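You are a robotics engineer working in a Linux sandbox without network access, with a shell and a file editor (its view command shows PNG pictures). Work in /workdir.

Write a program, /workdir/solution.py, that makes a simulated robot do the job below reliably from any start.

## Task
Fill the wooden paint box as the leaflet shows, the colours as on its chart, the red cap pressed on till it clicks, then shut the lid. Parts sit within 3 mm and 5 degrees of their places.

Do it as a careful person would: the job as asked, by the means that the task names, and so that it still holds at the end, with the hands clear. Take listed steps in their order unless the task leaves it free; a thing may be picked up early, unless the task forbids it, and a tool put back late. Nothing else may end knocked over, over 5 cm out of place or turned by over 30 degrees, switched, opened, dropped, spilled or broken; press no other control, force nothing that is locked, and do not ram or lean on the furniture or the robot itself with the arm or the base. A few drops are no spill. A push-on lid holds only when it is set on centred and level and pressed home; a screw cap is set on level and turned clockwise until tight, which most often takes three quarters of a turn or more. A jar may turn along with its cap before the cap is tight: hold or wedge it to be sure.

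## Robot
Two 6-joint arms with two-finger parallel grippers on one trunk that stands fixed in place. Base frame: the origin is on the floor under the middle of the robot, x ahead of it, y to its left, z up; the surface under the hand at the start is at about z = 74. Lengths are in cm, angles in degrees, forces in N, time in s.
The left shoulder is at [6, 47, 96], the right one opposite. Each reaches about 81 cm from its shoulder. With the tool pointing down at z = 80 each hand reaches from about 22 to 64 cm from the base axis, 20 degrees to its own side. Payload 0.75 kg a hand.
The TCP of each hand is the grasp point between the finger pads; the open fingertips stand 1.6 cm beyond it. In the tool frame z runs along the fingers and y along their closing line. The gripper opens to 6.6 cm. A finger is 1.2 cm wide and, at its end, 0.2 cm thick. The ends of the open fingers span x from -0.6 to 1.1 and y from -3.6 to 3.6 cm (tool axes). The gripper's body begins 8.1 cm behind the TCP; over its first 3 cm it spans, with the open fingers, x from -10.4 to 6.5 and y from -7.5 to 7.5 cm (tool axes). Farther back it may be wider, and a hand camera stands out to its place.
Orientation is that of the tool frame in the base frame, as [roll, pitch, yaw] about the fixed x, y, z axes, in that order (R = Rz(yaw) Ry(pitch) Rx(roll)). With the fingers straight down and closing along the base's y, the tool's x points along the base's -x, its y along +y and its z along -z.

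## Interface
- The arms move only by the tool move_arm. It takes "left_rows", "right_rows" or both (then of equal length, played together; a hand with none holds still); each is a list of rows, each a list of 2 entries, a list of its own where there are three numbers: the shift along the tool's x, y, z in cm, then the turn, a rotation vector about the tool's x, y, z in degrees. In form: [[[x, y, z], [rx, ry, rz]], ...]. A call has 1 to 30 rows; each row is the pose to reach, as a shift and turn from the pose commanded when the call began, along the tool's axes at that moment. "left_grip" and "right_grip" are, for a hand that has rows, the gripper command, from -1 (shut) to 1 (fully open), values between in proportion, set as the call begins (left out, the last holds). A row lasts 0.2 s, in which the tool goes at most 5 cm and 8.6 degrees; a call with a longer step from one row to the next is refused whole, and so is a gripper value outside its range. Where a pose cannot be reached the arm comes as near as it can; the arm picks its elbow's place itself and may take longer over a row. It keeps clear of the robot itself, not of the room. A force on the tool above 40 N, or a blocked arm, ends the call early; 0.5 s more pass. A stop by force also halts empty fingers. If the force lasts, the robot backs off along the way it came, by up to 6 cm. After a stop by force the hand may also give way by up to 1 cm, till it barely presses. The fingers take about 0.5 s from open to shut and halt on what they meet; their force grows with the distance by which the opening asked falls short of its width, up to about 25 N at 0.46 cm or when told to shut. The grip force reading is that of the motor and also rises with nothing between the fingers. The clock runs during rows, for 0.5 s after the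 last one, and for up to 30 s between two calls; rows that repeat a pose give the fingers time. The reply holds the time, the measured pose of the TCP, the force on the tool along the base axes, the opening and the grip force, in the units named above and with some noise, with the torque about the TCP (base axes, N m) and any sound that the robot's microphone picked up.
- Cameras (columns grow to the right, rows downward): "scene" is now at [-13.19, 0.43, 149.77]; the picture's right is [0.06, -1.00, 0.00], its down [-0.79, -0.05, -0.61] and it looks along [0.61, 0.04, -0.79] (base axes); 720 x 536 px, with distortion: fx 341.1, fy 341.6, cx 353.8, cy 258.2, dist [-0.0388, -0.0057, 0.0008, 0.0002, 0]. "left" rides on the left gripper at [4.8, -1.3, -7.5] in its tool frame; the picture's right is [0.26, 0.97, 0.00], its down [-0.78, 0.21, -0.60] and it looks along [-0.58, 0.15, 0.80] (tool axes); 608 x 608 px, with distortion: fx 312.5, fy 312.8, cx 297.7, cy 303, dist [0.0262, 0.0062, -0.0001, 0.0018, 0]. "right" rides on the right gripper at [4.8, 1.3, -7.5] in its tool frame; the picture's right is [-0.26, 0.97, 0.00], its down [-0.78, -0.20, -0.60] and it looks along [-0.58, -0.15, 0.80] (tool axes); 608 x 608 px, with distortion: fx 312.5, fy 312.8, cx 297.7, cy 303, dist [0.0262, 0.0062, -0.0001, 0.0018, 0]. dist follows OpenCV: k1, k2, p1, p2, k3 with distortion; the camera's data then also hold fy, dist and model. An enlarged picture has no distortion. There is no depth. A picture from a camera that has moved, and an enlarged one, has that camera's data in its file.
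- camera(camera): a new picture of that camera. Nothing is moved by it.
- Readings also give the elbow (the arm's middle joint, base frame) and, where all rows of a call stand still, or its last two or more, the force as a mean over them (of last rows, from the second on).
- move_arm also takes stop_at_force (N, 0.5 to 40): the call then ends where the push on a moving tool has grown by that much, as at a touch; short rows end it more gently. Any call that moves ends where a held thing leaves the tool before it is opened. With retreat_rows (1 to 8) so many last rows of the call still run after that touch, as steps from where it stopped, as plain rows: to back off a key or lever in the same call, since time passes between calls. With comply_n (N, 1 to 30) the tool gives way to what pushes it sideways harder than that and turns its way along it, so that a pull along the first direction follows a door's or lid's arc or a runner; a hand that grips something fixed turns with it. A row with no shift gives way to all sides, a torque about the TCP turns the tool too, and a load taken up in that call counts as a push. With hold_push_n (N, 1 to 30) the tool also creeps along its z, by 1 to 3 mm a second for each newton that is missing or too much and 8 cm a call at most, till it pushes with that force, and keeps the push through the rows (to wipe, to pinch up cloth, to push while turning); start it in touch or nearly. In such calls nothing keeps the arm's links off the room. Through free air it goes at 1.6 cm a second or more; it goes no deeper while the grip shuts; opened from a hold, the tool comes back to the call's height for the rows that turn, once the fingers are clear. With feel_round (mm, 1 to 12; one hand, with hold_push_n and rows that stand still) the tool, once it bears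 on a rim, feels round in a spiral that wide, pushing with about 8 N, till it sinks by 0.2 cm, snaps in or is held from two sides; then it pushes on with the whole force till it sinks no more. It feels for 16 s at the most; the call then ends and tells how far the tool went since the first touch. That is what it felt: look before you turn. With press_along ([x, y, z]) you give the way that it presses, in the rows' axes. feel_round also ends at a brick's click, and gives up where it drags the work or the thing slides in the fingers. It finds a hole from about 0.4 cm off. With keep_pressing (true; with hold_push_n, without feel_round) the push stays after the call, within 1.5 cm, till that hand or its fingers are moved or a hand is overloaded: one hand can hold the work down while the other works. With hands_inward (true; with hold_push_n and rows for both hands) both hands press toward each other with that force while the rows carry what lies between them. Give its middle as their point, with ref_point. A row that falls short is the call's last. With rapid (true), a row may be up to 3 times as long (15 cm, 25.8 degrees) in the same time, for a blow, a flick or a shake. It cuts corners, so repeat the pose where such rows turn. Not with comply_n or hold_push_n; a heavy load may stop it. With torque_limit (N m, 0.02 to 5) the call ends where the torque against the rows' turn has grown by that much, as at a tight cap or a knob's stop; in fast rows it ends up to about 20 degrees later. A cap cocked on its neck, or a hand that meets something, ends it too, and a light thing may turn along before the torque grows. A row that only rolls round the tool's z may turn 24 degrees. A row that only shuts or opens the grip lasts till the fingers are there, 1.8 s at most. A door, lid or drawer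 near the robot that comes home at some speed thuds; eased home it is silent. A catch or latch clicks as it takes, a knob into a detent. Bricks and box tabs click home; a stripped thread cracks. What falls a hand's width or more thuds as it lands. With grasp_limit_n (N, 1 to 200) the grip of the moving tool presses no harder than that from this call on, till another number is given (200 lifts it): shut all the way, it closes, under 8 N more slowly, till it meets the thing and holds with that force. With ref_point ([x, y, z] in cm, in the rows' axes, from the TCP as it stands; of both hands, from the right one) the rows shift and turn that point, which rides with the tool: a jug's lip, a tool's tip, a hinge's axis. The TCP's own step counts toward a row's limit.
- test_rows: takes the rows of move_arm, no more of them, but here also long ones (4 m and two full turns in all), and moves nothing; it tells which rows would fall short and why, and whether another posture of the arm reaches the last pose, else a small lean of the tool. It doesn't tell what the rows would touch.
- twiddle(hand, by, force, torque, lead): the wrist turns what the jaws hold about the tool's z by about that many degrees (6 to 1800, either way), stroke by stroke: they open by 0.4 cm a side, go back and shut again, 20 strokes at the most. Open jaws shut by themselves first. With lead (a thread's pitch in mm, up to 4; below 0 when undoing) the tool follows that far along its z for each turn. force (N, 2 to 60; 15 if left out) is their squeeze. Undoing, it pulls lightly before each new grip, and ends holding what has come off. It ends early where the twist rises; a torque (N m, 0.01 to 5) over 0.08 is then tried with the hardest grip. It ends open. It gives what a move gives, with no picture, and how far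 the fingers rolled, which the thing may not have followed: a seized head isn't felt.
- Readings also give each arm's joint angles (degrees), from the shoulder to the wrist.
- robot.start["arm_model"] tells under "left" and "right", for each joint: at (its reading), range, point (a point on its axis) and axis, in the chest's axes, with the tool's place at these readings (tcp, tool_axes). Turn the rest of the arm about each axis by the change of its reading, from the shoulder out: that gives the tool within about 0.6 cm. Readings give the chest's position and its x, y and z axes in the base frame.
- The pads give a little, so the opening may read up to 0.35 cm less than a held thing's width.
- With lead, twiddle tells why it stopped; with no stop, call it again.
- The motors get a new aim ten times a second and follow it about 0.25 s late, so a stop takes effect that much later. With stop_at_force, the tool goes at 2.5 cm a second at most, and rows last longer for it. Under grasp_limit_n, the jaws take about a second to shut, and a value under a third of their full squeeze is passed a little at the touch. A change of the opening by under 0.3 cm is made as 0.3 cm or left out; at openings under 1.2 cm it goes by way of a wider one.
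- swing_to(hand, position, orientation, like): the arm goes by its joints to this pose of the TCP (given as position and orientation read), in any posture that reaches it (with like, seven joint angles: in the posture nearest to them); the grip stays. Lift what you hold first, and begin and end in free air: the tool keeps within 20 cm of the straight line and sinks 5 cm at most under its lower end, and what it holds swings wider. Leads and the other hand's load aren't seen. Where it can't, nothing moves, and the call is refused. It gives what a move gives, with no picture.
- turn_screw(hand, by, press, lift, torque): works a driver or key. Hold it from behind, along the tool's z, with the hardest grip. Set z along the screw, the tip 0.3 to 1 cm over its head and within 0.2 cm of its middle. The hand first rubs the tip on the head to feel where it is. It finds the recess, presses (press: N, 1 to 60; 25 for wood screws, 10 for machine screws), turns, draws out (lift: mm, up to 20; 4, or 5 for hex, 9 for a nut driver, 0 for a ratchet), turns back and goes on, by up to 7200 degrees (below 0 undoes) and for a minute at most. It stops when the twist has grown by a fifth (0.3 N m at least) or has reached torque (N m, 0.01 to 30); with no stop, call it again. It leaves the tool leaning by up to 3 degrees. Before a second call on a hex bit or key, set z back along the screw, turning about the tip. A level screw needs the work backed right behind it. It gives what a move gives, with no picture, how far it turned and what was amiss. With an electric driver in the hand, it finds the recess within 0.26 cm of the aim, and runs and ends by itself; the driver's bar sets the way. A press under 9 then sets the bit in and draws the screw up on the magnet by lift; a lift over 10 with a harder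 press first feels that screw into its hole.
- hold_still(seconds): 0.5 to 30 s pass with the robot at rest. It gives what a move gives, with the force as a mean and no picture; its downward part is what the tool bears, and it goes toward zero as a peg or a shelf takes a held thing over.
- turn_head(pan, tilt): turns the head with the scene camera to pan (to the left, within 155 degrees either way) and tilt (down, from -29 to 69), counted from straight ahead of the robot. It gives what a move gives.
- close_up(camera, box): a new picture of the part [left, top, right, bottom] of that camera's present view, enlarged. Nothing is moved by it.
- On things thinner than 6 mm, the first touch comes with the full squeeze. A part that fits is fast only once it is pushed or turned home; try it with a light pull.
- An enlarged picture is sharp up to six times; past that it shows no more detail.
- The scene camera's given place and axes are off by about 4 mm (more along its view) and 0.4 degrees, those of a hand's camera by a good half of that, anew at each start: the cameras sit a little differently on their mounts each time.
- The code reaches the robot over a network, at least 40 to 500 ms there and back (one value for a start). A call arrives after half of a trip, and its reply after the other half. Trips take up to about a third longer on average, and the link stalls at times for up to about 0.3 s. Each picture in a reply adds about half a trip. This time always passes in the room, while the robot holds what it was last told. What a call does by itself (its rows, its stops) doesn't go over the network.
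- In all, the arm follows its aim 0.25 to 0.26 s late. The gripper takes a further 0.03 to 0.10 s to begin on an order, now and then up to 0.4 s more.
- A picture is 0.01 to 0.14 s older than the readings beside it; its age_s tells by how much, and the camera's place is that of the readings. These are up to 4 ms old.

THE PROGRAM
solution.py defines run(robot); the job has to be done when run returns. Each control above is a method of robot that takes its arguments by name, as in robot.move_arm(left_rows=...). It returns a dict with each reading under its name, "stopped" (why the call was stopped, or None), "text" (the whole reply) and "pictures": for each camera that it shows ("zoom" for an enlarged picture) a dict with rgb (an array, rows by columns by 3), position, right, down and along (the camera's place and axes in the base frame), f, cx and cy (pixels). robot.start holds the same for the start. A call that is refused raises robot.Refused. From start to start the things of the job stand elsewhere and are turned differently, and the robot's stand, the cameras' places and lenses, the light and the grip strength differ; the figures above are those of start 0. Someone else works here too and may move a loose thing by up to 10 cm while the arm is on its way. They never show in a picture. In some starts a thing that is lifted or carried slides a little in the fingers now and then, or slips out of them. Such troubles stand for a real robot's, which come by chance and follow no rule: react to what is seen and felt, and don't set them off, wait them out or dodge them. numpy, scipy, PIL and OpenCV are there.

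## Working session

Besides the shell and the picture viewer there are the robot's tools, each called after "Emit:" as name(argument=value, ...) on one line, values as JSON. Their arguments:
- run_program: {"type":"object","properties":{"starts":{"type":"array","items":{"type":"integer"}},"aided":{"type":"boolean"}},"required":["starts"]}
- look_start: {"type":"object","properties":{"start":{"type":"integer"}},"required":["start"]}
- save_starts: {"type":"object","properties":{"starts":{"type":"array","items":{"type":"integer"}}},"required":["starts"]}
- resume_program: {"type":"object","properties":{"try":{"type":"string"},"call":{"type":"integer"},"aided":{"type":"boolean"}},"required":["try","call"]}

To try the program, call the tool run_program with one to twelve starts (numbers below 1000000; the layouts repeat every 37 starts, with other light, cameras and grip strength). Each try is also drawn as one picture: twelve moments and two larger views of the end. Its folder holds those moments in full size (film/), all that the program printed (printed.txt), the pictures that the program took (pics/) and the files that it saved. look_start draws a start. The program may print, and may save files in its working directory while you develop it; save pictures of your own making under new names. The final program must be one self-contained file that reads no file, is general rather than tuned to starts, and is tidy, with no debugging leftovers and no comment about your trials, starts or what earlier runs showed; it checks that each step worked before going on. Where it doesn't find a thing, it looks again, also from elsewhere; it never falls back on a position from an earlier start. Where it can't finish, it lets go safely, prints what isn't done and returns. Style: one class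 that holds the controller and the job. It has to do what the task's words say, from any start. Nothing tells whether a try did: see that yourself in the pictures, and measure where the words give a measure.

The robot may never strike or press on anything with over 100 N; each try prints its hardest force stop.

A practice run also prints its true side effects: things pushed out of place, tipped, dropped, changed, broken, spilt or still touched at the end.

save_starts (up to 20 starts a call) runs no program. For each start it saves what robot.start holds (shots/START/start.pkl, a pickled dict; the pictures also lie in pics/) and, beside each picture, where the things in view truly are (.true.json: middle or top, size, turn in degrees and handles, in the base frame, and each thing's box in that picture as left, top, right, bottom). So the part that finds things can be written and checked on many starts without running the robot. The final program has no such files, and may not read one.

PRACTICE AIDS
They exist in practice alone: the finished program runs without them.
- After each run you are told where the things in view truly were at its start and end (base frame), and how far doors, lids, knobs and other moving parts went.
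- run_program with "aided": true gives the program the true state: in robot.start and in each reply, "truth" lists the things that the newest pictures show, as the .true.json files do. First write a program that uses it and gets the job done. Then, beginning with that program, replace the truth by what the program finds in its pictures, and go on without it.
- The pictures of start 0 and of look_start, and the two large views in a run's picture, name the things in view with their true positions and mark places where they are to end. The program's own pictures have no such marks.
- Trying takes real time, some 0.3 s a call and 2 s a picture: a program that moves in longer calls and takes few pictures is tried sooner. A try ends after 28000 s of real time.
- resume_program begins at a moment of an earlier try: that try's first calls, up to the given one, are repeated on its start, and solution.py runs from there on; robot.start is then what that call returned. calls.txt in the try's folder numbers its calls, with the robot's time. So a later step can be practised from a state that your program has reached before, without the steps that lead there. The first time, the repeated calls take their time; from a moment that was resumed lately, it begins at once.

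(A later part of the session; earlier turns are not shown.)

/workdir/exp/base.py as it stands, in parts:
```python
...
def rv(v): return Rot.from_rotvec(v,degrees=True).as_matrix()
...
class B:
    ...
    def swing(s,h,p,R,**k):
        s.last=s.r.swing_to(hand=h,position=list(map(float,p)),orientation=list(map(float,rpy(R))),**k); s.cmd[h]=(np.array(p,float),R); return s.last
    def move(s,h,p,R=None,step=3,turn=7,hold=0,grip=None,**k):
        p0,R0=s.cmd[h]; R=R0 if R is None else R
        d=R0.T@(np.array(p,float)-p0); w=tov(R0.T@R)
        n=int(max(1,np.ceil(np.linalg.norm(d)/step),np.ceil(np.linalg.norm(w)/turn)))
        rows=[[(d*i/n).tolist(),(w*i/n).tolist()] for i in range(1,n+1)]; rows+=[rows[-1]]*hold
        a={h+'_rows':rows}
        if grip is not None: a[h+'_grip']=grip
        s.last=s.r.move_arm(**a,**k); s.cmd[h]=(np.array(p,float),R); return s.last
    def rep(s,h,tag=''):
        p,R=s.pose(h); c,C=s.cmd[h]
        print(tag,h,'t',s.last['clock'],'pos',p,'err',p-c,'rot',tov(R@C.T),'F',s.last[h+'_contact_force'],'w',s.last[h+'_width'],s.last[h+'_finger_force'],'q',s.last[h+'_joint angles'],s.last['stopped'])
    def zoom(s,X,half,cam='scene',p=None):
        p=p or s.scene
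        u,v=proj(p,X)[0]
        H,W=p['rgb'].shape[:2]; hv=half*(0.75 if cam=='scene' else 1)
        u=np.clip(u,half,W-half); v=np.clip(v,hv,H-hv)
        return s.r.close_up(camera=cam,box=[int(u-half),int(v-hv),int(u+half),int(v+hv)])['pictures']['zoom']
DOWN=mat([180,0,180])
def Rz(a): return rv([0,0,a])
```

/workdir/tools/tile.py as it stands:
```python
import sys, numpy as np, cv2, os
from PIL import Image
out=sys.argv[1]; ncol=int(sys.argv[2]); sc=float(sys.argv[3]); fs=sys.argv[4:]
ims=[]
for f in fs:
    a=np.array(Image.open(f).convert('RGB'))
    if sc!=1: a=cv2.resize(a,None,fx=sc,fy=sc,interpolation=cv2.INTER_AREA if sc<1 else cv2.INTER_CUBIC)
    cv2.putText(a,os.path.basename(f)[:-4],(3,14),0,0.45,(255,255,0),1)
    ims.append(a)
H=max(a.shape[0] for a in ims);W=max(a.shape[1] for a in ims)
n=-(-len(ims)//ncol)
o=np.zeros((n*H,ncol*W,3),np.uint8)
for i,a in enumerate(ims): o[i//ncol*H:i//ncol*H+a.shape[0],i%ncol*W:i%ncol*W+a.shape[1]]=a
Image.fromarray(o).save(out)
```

View /workdir/view/a.png

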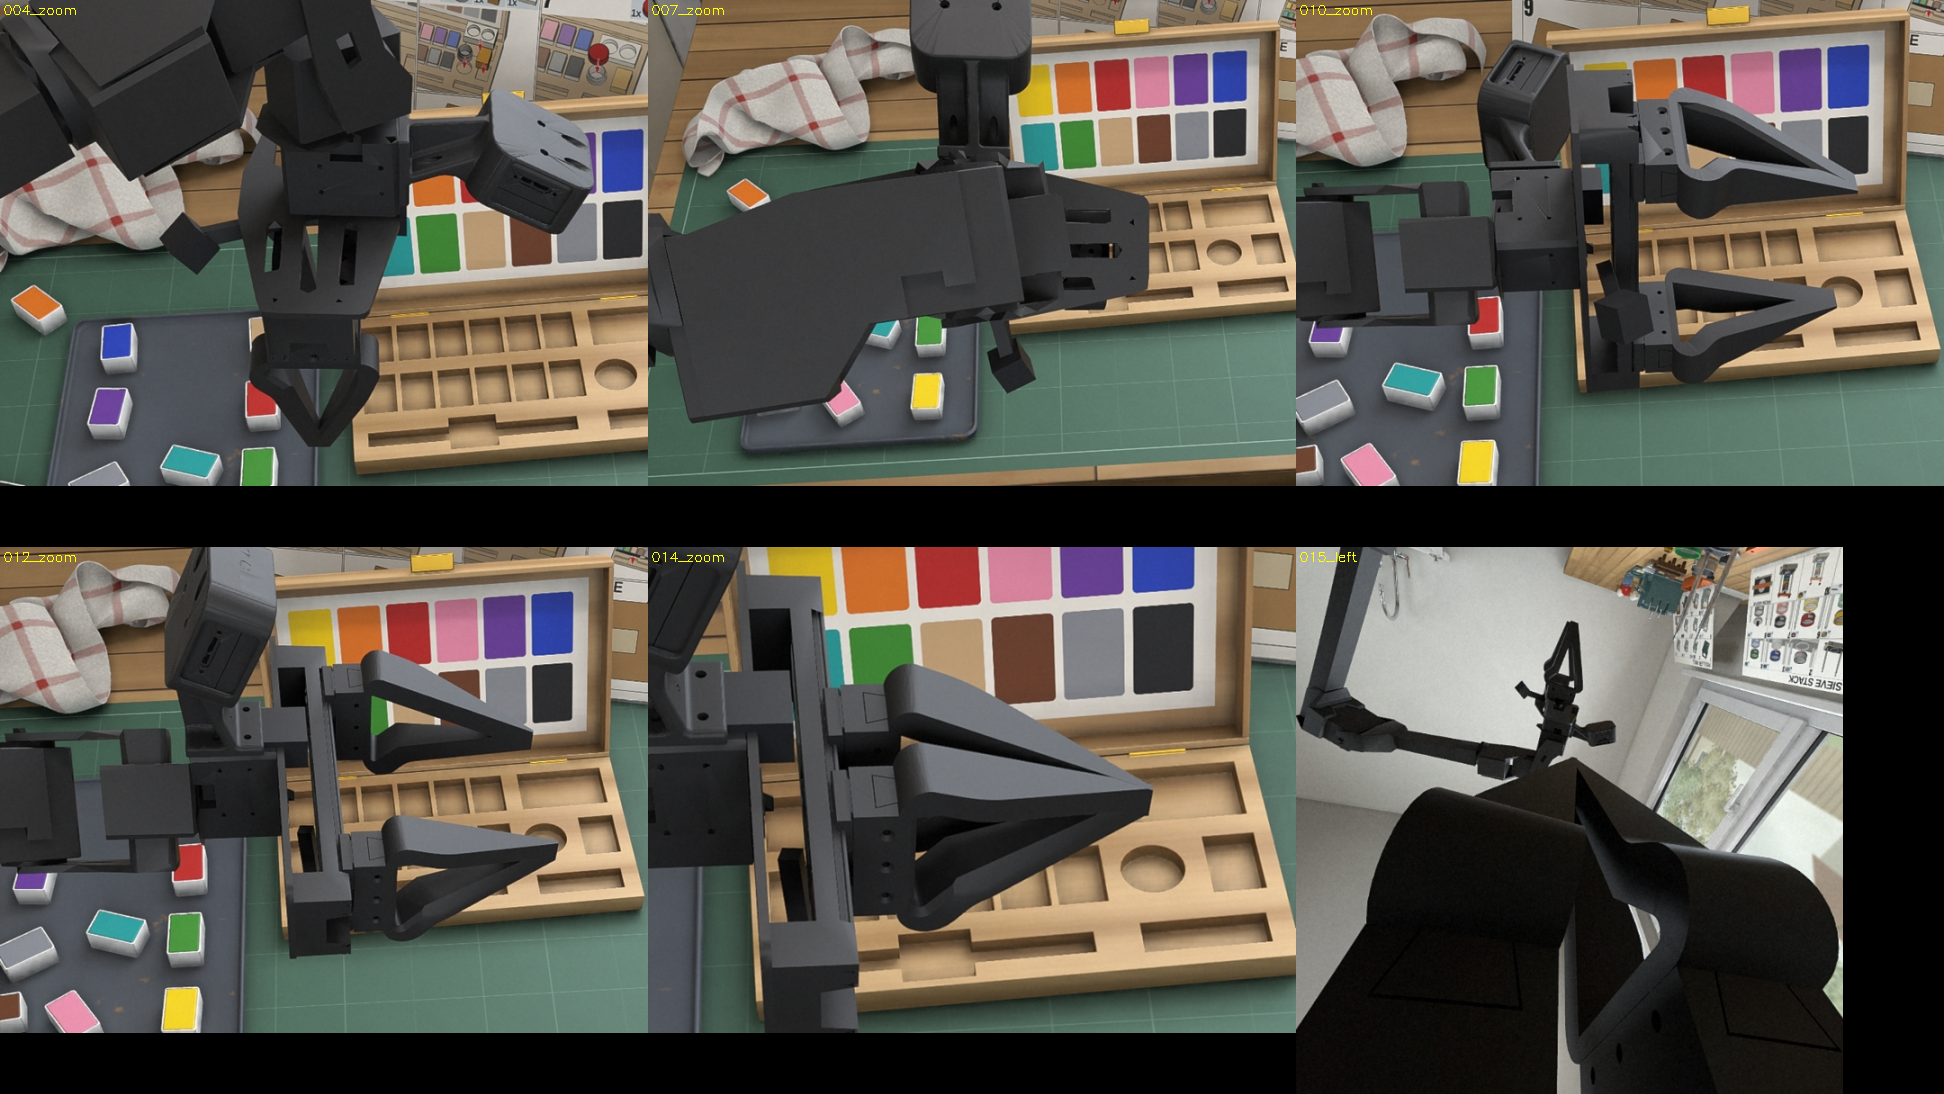

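```bash
cd /workdir; cat > exp/e3.py <<'E'
def run(robot):
    b=B(robot); b.scene=robot.start['pictures']['scene']
    T=[t for t in robot.start['truth'] if 'box' in t['name']][0]
    c=np.array(T['centre']); Rb=Rz(T['yaw'])
    b.swing('right',[30,-45,105],DOWN)
    b.swing('left',[30,45,105],DOWN)
    b.zoom(c+[0,0,4],66)
    b.zoom(c+Rb@[-7,0,1],36)
    b.zoom(c+Rb@[7,0,1],36)
    for dx,dy,dz in ((0,-3,19),(6,-3,12),(-7,-3,12)):
        p=c+Rb@[dx,dy,dz]
        R=Rb@Rz(90)@DOWN@rv([0,-25,0])
        print(R)
        b.swing('left',p+[0,0,8],R)
        b.move('left',p,R); b.rep('left')
        robot.camera(camera='left')
        robot.close_up(camera='left',box=[100,20,500,420])
E
cat exp/base.py exp/e3.py > solution.py
```

```text
(no output)
```

Emit:
run_program(starts=[18], aided=true)

```text
start 18: the program ran to its end; ended at 12 s after 17 calls; force stops 0; side effects: none; picture: runs/006_start18/film.png
truly, at the start (base frame, cm): wooden paint box middle [40.5, 4.3, 74.8], turned -103.0 degrees; yellow paint pan middle [32.1, 26.2, 75.2], turned -92.0 degrees; orange paint pan middle [41.0, 32.0, 75.2], turned 171.0 degrees; red paint pan middle [45.9, 26.2, 75.2], turned -88.0 degrees; pink paint pan middle [30.1, 36.3, 75.2], turned 19.0 degrees; purple paint pan middle [45.9, 37.8, 75.2], turned -95.0 degrees; blue paint pan middle [54.9, 35.5, 75.2], turned 19.0 degrees; teal paint pan middle [29.4, 44.5, 74.8], turned 121.0 degrees; green paint pan middle [39.0, 26.2, 75.2], turned -90.0 degrees; beige paint pan middle [52.8, 26.2, 75.2], turned -86.0 degrees; brown paint pan middle [48.7, 44.6, 74.8], turned -60.0 degrees; grey paint pan middle [45.9, 32.0, 75.2], turned -83.0 degrees; black paint pan middle [40.2, 38.4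, 75.2], turned 173.0 degrees; mixing dish middle [47.1, -28.2, 75.6], turned -179.0 degrees; lifting pad middle [47.2, -38.3, 74.9], turned -57.0 degrees; water pot middle [37.8, -31.9, 75.8], turned -55.0 degrees
truly, at the end (base frame, cm): wooden paint box middle [40.5, 4.3, 74.8], turned -103.0 degrees; yellow paint pan middle [32.1, 26.2, 75.2], turned -92.0 degrees; orange paint pan middle [41.0, 32.0, 75.2], turned 171.0 degrees; red paint pan middle [45.9, 26.2, 75.2], turned -88.0 degrees; pink paint pan middle [30.1, 36.3, 75.2], turned 19.0 degrees; purple paint pan middle [45.9, 37.8, 75.2], turned -95.0 degrees; blue paint pan middle [54.9, 35.5, 75.2], turned 19.0 degrees; teal paint pan middle [29.4, 44.5, 74.8], turned 121.0 degrees; green paint pan middle [39.0, 26.2, 75.2], turned -90.0 degrees; beige paint pan middle [52.8, 26.2, 75.2], turned -86.0 degrees; brown paint pan middle [48.7, 44.6, 74.8], turned -60.0 degrees; grey paint pan middle [45.9, 32.0, 75.2], turned -83.0 degrees; black paint pan middle [40.2, 38.4, 75.2], turned 173.0 degrees; mixing dish middle [47.1, -28.2, 75.6], turned -179.0 degrees; lifting pad middle [47.2, -38.3, 74.9], turned -57.0 degrees; water pot middle [37.8, -31.9, 75.8], turned -55.0 degrees
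[[-0.88  0.22  0.41]
 [ 0.2   0.97 -0.1 ]
 [-0.42  0.   -0.91]]
 left t 6.5 pos [37.44  5.05 93.36] err [-0.14  0.08 -0.44] rot [0.71 0.66 0.05] F [0.4, -1.8, 3.3] w 6.6 0.1 q [59.8, 24.9, 0.0, 82.8, -21.3, 57.5, 55.9] None
[[-0.88  0.22  0.41]
 [ 0.2   0.97 -0.1 ]
 [-0.42  0.   -0.91]]
 left t 8.9 pos [36.11 -0.72 86.38] err [-0.12  0.15 -0.42] rot [0.78 0.54 0.09] F [-0.3, -1.9, 3.9] w 6.6 0.2 q [64.4, 38.4, 0.0, 73.6, -23.5, 55.2, 62.8] None
[[-0.88  0.22  0.41]
 [ 0.2   0.97 -0.1 ]
 [-0.42  0.   -0.91]]
 left t 11.4 pos [38.97 11.91 86.54] err [-0.18  0.11 -0.26] rot [0.58 0.48 0.11] F [2.4, -2.5, 3.1] w 6.6 0.0 q [53.3, 22.1, 0.0, 101.9, -25.1, 40.0, 57.4] None
```

```bash
cd /workdir; P=runs/006_start18/pics; python3 tools/tile.py view/a.png 3 0.9 $P/003_zoom.png $P/004_zoom.png $P/005_zoom.png $P/008_left.png $P/012_left.png $P/016_left.png; ls $P/*.png
```

```text
runs/006_start18/pics/000_left.png
runs/006_start18/pics/000_right.png
runs/006_start18/pics/000_scene.png
runs/006_start18/pics/003_zoom.png
runs/006_start18/pics/004_zoom.png
runs/006_start18/pics/005_zoom.png
runs/006_start18/pics/009_left.png
runs/006_start18/pics/010_zoom.png
runs/006_start18/pics/013_left.png
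runs/006_start18/pics/014_zoom.png
runs/006_start18/pics/018_left.png
runs/006_start18/pics/019_zoom.pngTraceback (most recent call last):
  File "/workdir/tools/tile.py", line 6, in <module>
    a=np.array(Image.open(f).convert('RGB'))
               ~~~~~~~~~~^^^
    fp = builtins.open(filename, "rb")
FileNotFoundError: [Errno 2] No such file or directory: 'runs/006_start18/pics/008_left.png'
```

View /workdir/view/a.png

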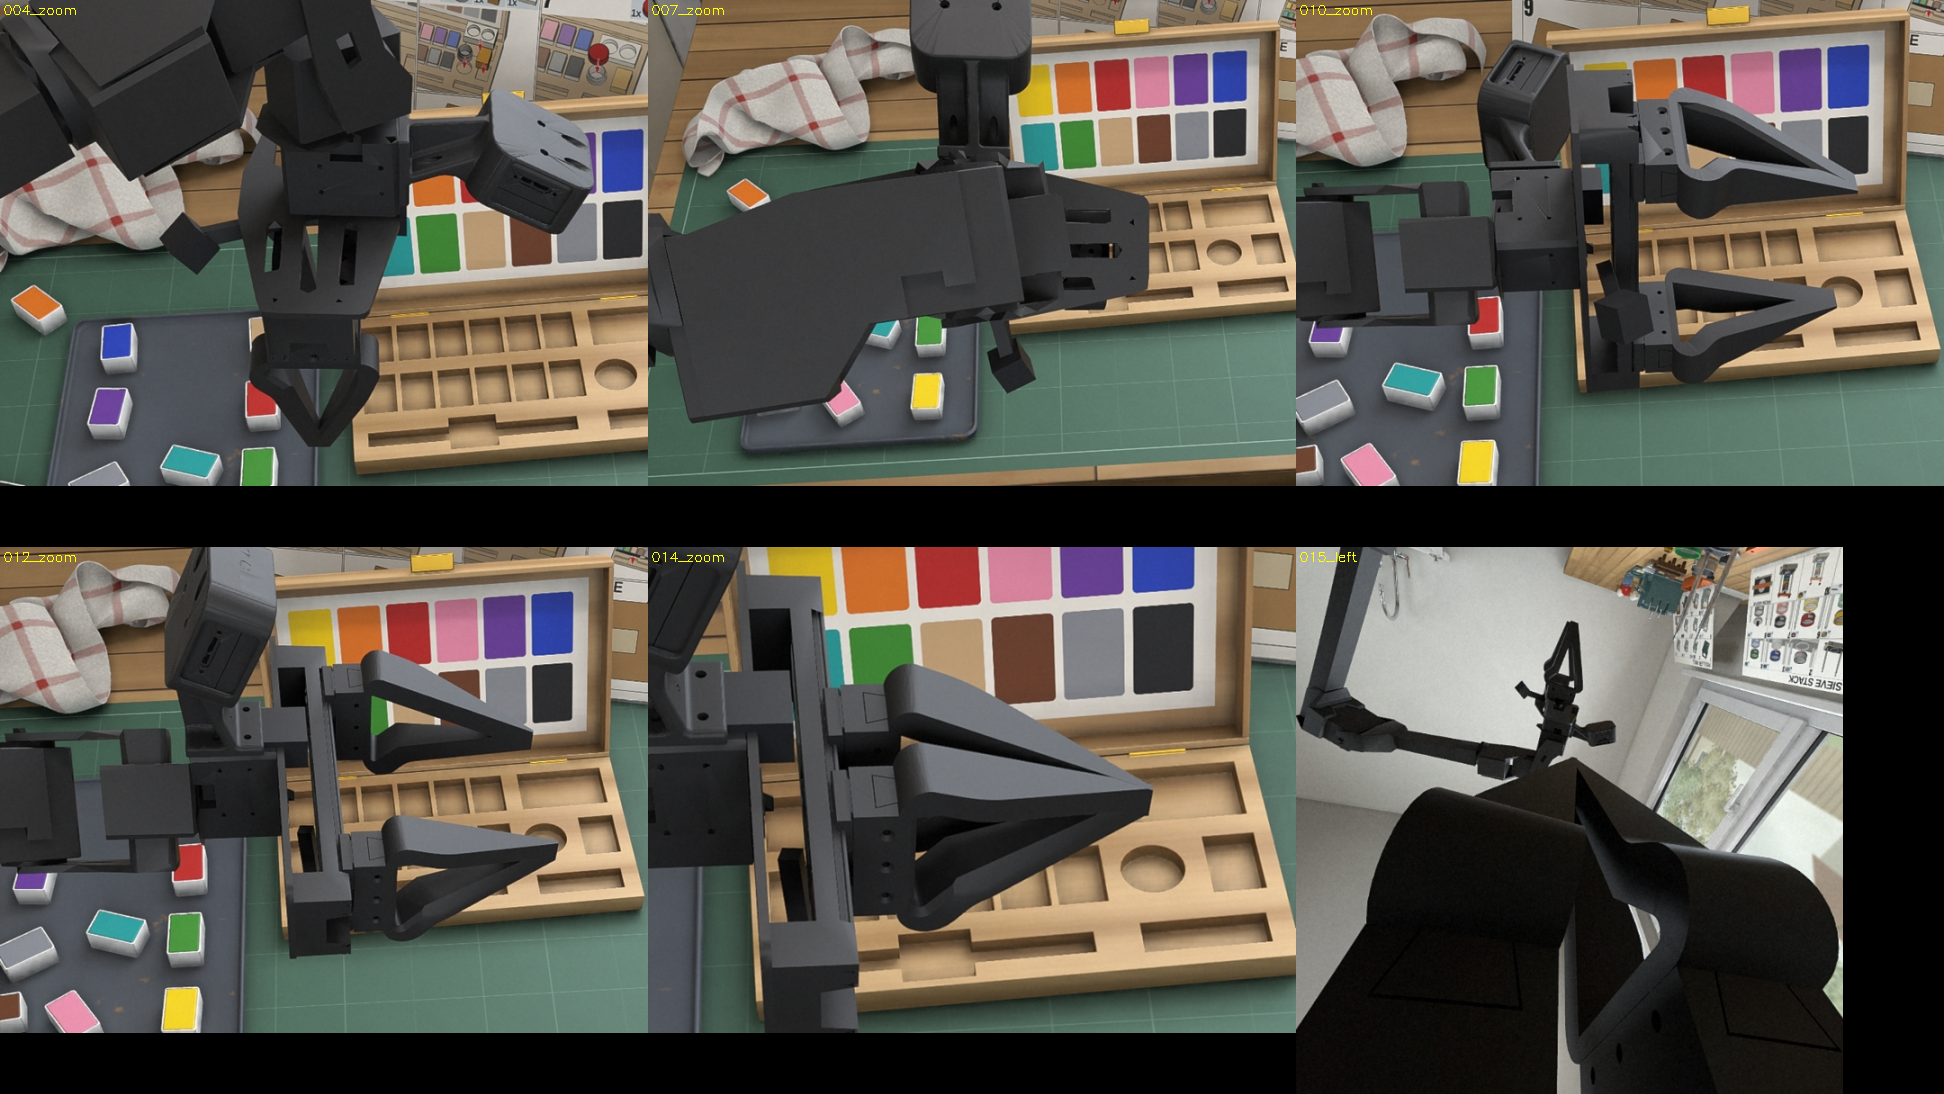

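```bash
cd /workdir; P=runs/006_start18/pics; python3 tools/tile.py view/a.png 3 0.9 $P/003_zoom.png $P/004_zoom.png $P/005_zoom.png $P/009_left.png $P/013_left.png $P/019_zoom.png; cat $P/019_zoom.json
```

```text
{"position": [31.38, 12.27, 91.44], "right": [-0.0119, 0.9951, -0.0988], "down": [0.4917, 0.0919, 0.866], "along": [0.8707, -0.0383, -0.4903], "f": 481.5, "cx": 301.6, "cy": 426.8, "age_s": 0.04}
```

View /workdir/view/a.png

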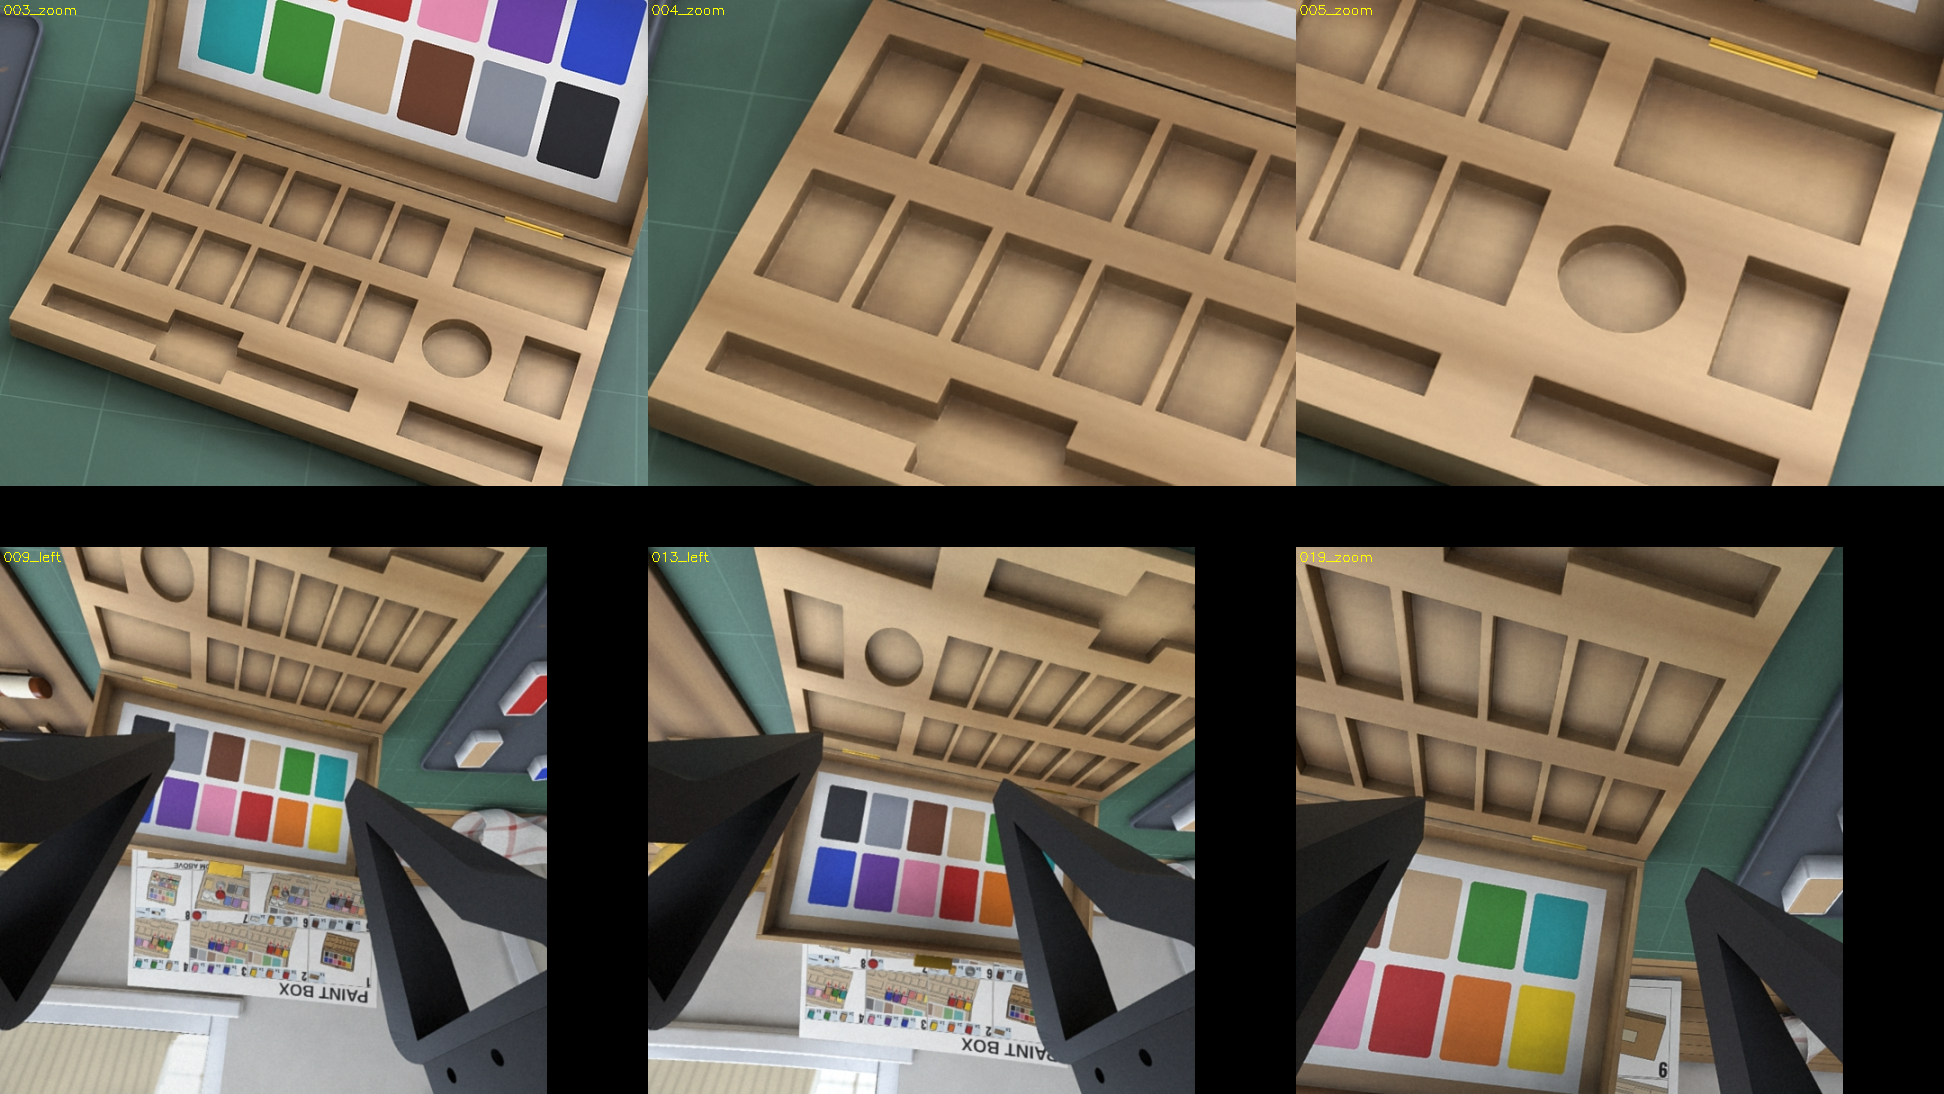

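```bash
cd /workdir; cat > tools/u.py <<'E'
import json, numpy as np, cv2, pickle
from PIL import Image
from scipy.spatial.transform import Rotation as Rot
np.set_printoptions(precision=2,suppress=True,linewidth=200)
def load(f):
    f=f.replace('.png','').replace('.json','')
    p=json.load(open(f+'.json'))
    for k in('position','right','down','along','dist'):
        if k in p: p[k]=np.array(p[k],float)
    p['rgb']=np.array(Image.open(f+'.png').convert('RGB'))
    return p
def proj(p,X):
    X=np.atleast_2d(X)-p['position']
    x=X@p['right']/(X@p['along']); y=X@p['down']/(X@p['along'])
    if 'dist' in p:
        k1,k2,p1,p2,k3=p['dist']; r2=x*x+y*y; g=1+k1*r2+k2*r2*r2
        x,y=x*g+2*p1*x*y+p2*(r2+2*x*x), y*g+p1*(r2+2*y*y)+2*p2*x*y
    return np.c_[p['cx']+p['f']*x,p['cy']+p.get('fy',p['f'])*y]
def rv(v): return Rot.from_rotvec(v,degrees=True).as_matrix()
def Rz(a): return rv([0,0,a])
def rect(p,c,R,xr,yr,s):
    xs=np.arange(xr[0],xr[1],1/s); ys=np.arange(yr[1],yr[0],-1/s)
    X,Y=np.meshgrid(xs,ys); P=np.c_[X.ravel(),Y.ravel(),0*X.ravel()]@R.T+c
    uv=proj(p,P).astype(np.float32)
    return cv2.remap(p['rgb'],uv[:,0].reshape(X.shape),uv[:,1].reshape(X.shape),cv2.INTER_CUBIC)
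def save(f,a): Image.fromarray(np.clip(a,0,255).astype(np.uint8)).save(f)
E
cat > /tmp/a.py <<'E'
import sys; sys.path.insert(0,'tools')
from u import *
o=None
for f in ['003','004','005']:
    p=load(f'runs/006_start18/pics/{f}_zoom'); print(p['f'],p['cx'],p['cy'])
    a=rect(p,np.array([40.5,4.3,75.7]),Rz(-103),(-15,15),(-9,9),60)
    m=cv2.erode((a.sum(2)>0).astype(np.uint8),np.ones((9,9)))>0
    if o is None: o=a
    else: o[m]=a[m]
for x in range(-15,15):
    cv2.line(o,((x+15)*60,0),((x+15)*60,15),(255,0,0)); cv2.putText(o,str(x),((x+15)*60+2,25),0,.4,(255,255,255))
for y in range(-9,9):
    cv2.line(o,(0,(9-y)*60),(15,(9-y)*60),(255,0,0)); cv2.putText(o,str(y),(17,(9-y)*60),0,.4,(255,255,255))
save('view/a.png',o)
E
python3 /tmp/a.py
```

```text
2069.9 222.2 34.1
3803.9 387.5 -147.6
3792.8 -161.6 -336.0
```

View /workdir/view/a.png

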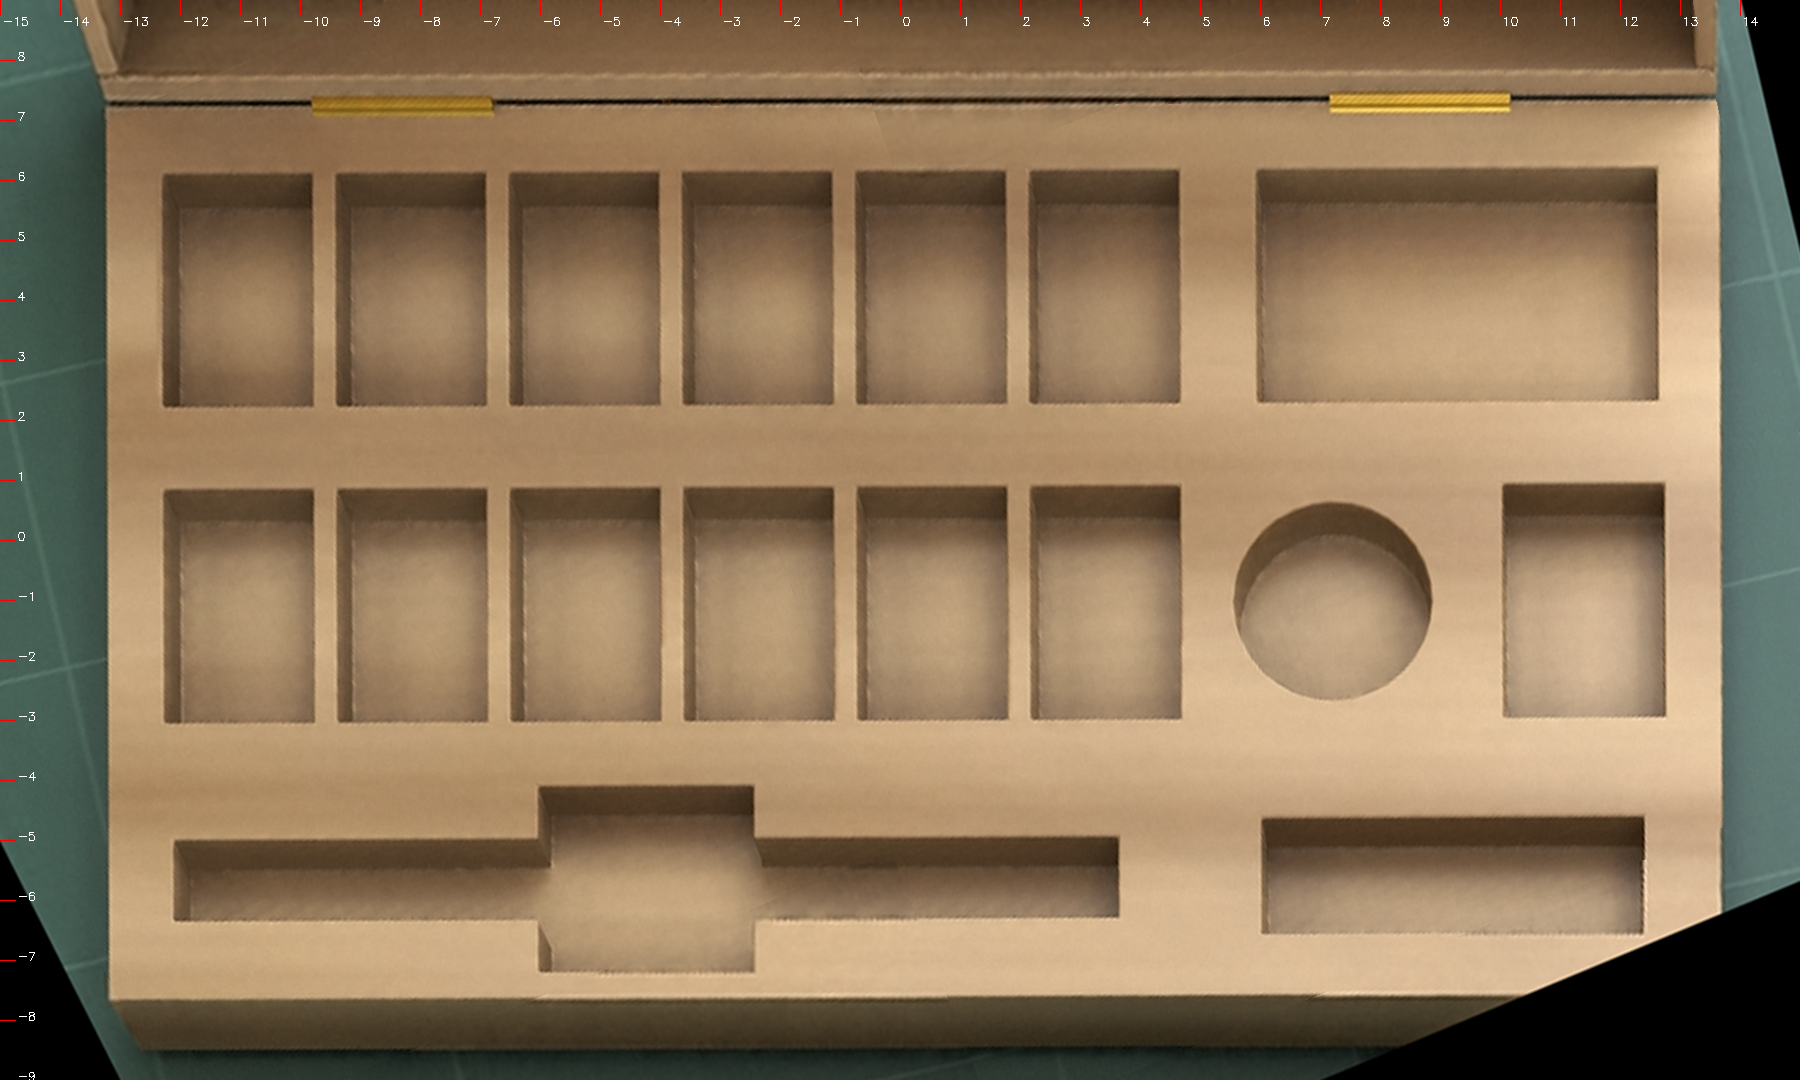

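```bash
cd /workdir; cat > /tmp/a.py <<'E'
import sys; sys.path.insert(0,'tools')
from u import *
for s in (0,1,5,36):
  d=pickle.load(open(f'shots/{s}/start.pkl','rb'))
  for h in ('left','right'):
    m=d['arm_model'][h]
    P=np.array(m['point']);A=np.array(m['axis']);q=np.array(m['at']);t=np.array(m['tcp']);T=np.array(m['tool_axes']).T
    # to zero configuration
    for i in range(6,-1,-1):
        if i==2: continue
        R=rv(-A[i]/np.linalg.norm(A[i])*q[i])
        t=P[i]+R@(t-P[i]);T=R@T
        for j in range(i+1,7): P[j]=P[i]+R@(P[j]-P[i]);A[j]=R@A[j]
    if s==0: print(h,P,A,t,T,sep='\n')
    else: print(h,P[3],P[5],t)
E
python3 /tmp/a.py
cat > exp/e4.py <<'E'
def run(robot):
    b=B(robot); b.scene=robot.start['pictures']['scene']
    def box():
        r=robot.camera(camera='scene')
        T=[t for t in r['truth'] if 'box' in t['name']][0]; print(T)
        return np.array(T['centre']),Rz(T['yaw'])
    b.swing('right',[30,-45,105],DOWN)
    c,Rb=box(); c[2]=75.4
    R=Rb@Rz(90)@DOWN@rv([0,-30,0])
    tip=lambda x,y,z:c+Rb@[x,y,z]-R@[0.25,0,1.6]
    b.swing('left',tip(0.3,-1,14),R)
    b.move('left',tip(0.3,-1,2.0),R,grip=0.6); b.rep('left')
    robot.camera(camera='left'); b.zoom(c,66)
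    b.move('left',tip(0.3,-1,-0.5),R,step=.5); b.rep('left')
    robot.camera(camera='left')
    b.move('left',tip(0.3,-1,-0.5),R,grip=-1,hold=4); b.rep('left')
    robot.camera(camera='left')
    for i in range(1,4):
        b.move('left',tip(0.3,-1-i,-0.5),R,step=.5); b.rep('left')
    box()
    p=b.cmd['left'][0]
    for i in range(1,4):
        b.move('left',p,Rz(-10*i)@R,turn=3); b.rep('left')
    box()
    robot.camera(camera='left')
    b.move('left',p,grip=0.5,hold=3)
    b.move('left',p+[0,0,10])
    box()
E
cat exp/base.py exp/e4.py > solution.py
```

```text
left
[[ 6.   47.   -4.8 ]
 [ 6.   47.    0.  ]
 [ 6.   47.    0.  ]
 [11.96 47.   30.  ]
 [11.96 47.   50.  ]
 [11.96 47.   60.  ]
 [11.96 47.   70.47]]
[[ 0.  0. -1.]
 [ 0.  1.  0.]
 [ 0.  0.  0.]
 [ 0.  1.  0.]
 [-0.  0. -1.]
 [ 0.  1. -0.]
 [-0. -0. -1.]]
[11.94 47.   79.97]
[[ 1.  0. -0.]
 [-0.  1.  0.]
 [ 0. -0.  1.]]
right
[[  6.   -47.    -4.81]
 [  6.   -47.     0.  ]
 [  6.   -47.     0.  ]
 [ 11.95 -47.    30.01]
 [ 11.96 -47.    50.  ]
 [ 11.95 -47.    60.  ]
 [ 11.95 -47.01  70.48]]
[[ 0.  0.  1.]
 [-0.  1.  0.]
 [ 0.  0.  0.]
 [-0.  1.  0.]
 [ 0. -0.  1.]
 [-0.  1.  0.]
 [-0. -0.  1.]]
[ 11.94 -47.01  79.97]
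[[ 1. -0. -0.]
 [ 0.  1. -0.]
 [ 0.  0.  1.]]
left [11.95 47.   30.  ] [11.95 47.   60.  ] [11.94 47.   79.97]
right [ 11.95 -47.    30.  ] [ 11.95 -47.    60.01] [ 11.95 -47.    79.98]
left [11.96 47.   30.  ] [11.96 47.   60.  ] [11.95 47.   79.97]
right [ 11.95 -47.    30.  ] [ 11.94 -47.    59.99] [ 11.93 -46.99  79.97]
left [11.95 47.   30.  ] [11.95 47.   60.  ] [11.95 47.   79.98]
right [ 11.95 -47.    30.  ] [ 11.95 -47.    60.  ] [ 11.93 -47.    79.97]
```

Emit:
run_program(starts=[18], aided=true)

```text
start 18: the program ran to its end; ended at 21 s after 22 calls; force stops 0; side effects: none; picture: runs/007_start18/film.png
truly, at the start (base frame, cm): wooden paint box middle [40.5, 4.3, 74.8], turned -103.0 degrees; yellow paint pan middle [32.1, 26.2, 75.2], turned -92.0 degrees; orange paint pan middle [41.0, 32.0, 75.2], turned 171.0 degrees; red paint pan middle [45.9, 26.2, 75.2], turned -88.0 degrees; pink paint pan middle [30.1, 36.3, 75.2], turned 19.0 degrees; purple paint pan middle [45.9, 37.8, 75.2], turned -95.0 degrees; blue paint pan middle [54.9, 35.5, 75.2], turned 19.0 degrees; teal paint pan middle [29.4, 44.5, 74.8], turned 121.0 degrees; green paint pan middle [39.0, 26.2, 75.2], turned -90.0 degrees; beige paint pan middle [52.8, 26.2, 75.2], turned -86.0 degrees; brown paint pan middle [48.7, 44.6, 74.8], turned -60.0 degrees; grey paint pan middle [45.9, 32.0, 75.2], turned -83.0 degrees; black paint pan middle [40.2, 38.4, 75.2], turned 173.0 degrees; mixing dish middle [47.1, -28.2, 75.6], turned -179.0 degrees; lifting pad middle [47.2, -38.3, 74.9], turned -57.0 degrees; water pot middle [37.8, -31.9, 75.8], turned -55.0 degrees
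truly, at the end (base frame, cm): wooden paint box middle [48.0, 3.8, 74.8], turned -105.0 degrees; yellow paint pan middle [32.1, 26.2, 75.2], turned -92.0 degrees; orange paint pan middle [41.0, 32.0, 75.2], turned 171.0 degrees; pink paint pan middle [30.1, 36.3, 75.2], turned 19.0 degrees; purple paint pan middle [45.9, 37.8, 75.2], turned -95.0 degrees; teal paint pan middle [29.4, 44.5, 74.8], turned 121.0 degrees; green paint pan middle [39.0, 26.2, 75.2], turned -90.0 degrees; brown paint pan middle [48.7, 44.6, 74.8], turned -60.0 degrees; grey paint pan middle [45.9, 32.0, 75.2], turned -83.0 degrees; black paint pan middle [40.2, 38.4, 75.2], turned 173.0 degrees; mixing dish middle [47.1, -28.2, 75.6], turned -179.0 degrees; lifting pad middle [47.2, -38.3, 74.9], turned -57.0 degrees; water pot middle [37.8, -31.9, 75.8], turned -55.0 degrees; travel brush middle [53.6, -24.0, 75.8], turned 180.0 degrees; gum vial middle [47.2, -20.0, 75.7], turned 180.0 degrees; water pot cap middle [28.1, -29.3, 75.3], turned -77.0 degrees
truly, parts that move: paint box lid turns from 0 (shut) to 112 (open) degrees: 112 at the start, 112 to 112 on the way, 112 at the end
{'name': 'wooden paint box', 'centre': [40.5, 4.3, 74.8], 'size': [27.0, 15.0, 1.7], 'yaw': -103.0, 'tilt': 0, 'foot_top_z': [74.0, 75.7]}
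 left t 5.2 pos [38.69  4.55 78.49] err [-0.2   0.19 -0.42] rot [0.71 0.76 0.1 ] F [0.2, -2.3, 3.3] w 5.29 0.1 q [60.2, 39.6, 0.0, 90.7, -38.4, 35.7, 76.0] None
 left t 6.9 pos [38.73  4.57 76.02] err [-0.16  0.21 -0.39] rot [ 0.45  0.41 -0.  ] F [-0.3, -0.3, 4.3] w 5.29 0.0 q [60.2, 42.7, 0.0, 90.7, -41.9, 33.1, 80.1] None
 left t 9.0 pos [38.65  4.57 75.91] err [-0.24  0.21 -0.5 ] rot [0.5 0.6 0.1] F [-0.9, 0.0, 3.1] w 0.0 21.7 q [60.2, 42.7, 0.0, 90.8, -41.7, 33.1, 80.0] None
 left t 10.0 pos [38.44  4.73 75.91] err [ 0.52  0.14 -0.5 ] rot [0.3  0.14 0.05] F [8.5, -9.6, 0.9] w 0.0 21.4 q [60.4, 42.4, 0.0, 91.8, -43.2, 32.6, 81.7] None
 left t 11.1 pos [37.72  5.19 75.91] err [ 0.78  0.38 -0.5 ] rot [0.36 0.02 0.6 ] F [8.7, -9.0, 0.8] w 0.0 20.6 q [61.0, 41.5, 0.0, 93.8, -44.7, 32.3, 84.3] None
 left t 12.0 pos [36.99  5.56 75.9 ] err [ 1.02  0.52 -0.51] rot [ 0.34 -0.08  0.7 ] F [8.8, -8.1, 0.0] w 0.0 21.7 q [61.7, 40.6, 0.0, 95.7, -46.2, 32.0, 86.6] None
{'name': 'wooden paint box', 'centre': [48.0, 3.8, 74.8], 'size': [27.0, 15.0, 1.7], 'yaw': -105.0, 'tilt': 0, 'foot_top_z': [74.0, 75.7]}
 left t 13.6 pos [36.69  5.57 75.92] err [ 0.72  0.53 -0.49] rot [ 0.68 -0.18  0.7 ] F [6.9, -7.3, 1.1] w 0.0 20.8 q [60.5, 38.9, 0.0, 99.3, -47.2, 25.5, 78.4] None
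 left t 14.9 pos [36.66  5.54 75.94] err [ 0.69  0.5  -0.47] rot [0.65 0.05 0.8 ] F [5.5, -5.1, 0.4] w 0.0 21.1 q [58.6, 37.7, 0.0, 101.7, -44.1, 19.0, 65.6] None
 left t 16.3 pos [36.62  5.53 75.96] err [ 0.65  0.49 -0.45] rot [ 0.52 -0.21  0.9 ] F [3.9, -3.8, 1.8] w 0.0 21.1 q [56.5, 36.9, 0.0, 103.4, -35.1, 13.1, 46.6] None
{'name': 'wooden paint box', 'centre': [48.0, 3.8, 74.8], 'size': [27.0, 15.0, 1.7], 'yaw': -105.0, 'tilt': 0, 'foot_top_z': [74.0, 75.7]}
{'name': 'wooden paint box', 'centre': [48.0, 3.8, 74.8], 'size': [27.0, 15.0, 1.7], 'yaw': -105.0, 'tilt': 0, 'foot_top_z': [74.0, 75.7]}
```

```bash
cd /workdir; P=runs/007_start18/pics; ls $P/*.png | tr '\n' ' '; python3 tools/tile.py view/a.png 3 0.8 $(ls $P/*.png | tail -n +4 | head -6)
```

```text
runs/007_start18/pics/000_left.png runs/007_start18/pics/000_right.png runs/007_start18/pics/000_scene.png runs/007_start18/pics/002_scene.png runs/007_start18/pics/005_left.png runs/007_start18/pics/006_zoom.png runs/007_start18/pics/008_left.png runs/007_start18/pics/011_left.png runs/007_start18/pics/015_scene.png runs/007_start18/pics/019_scene.png runs/007_start18/pics/020_left.png runs/007_start18/pics/023_scene.png 
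```

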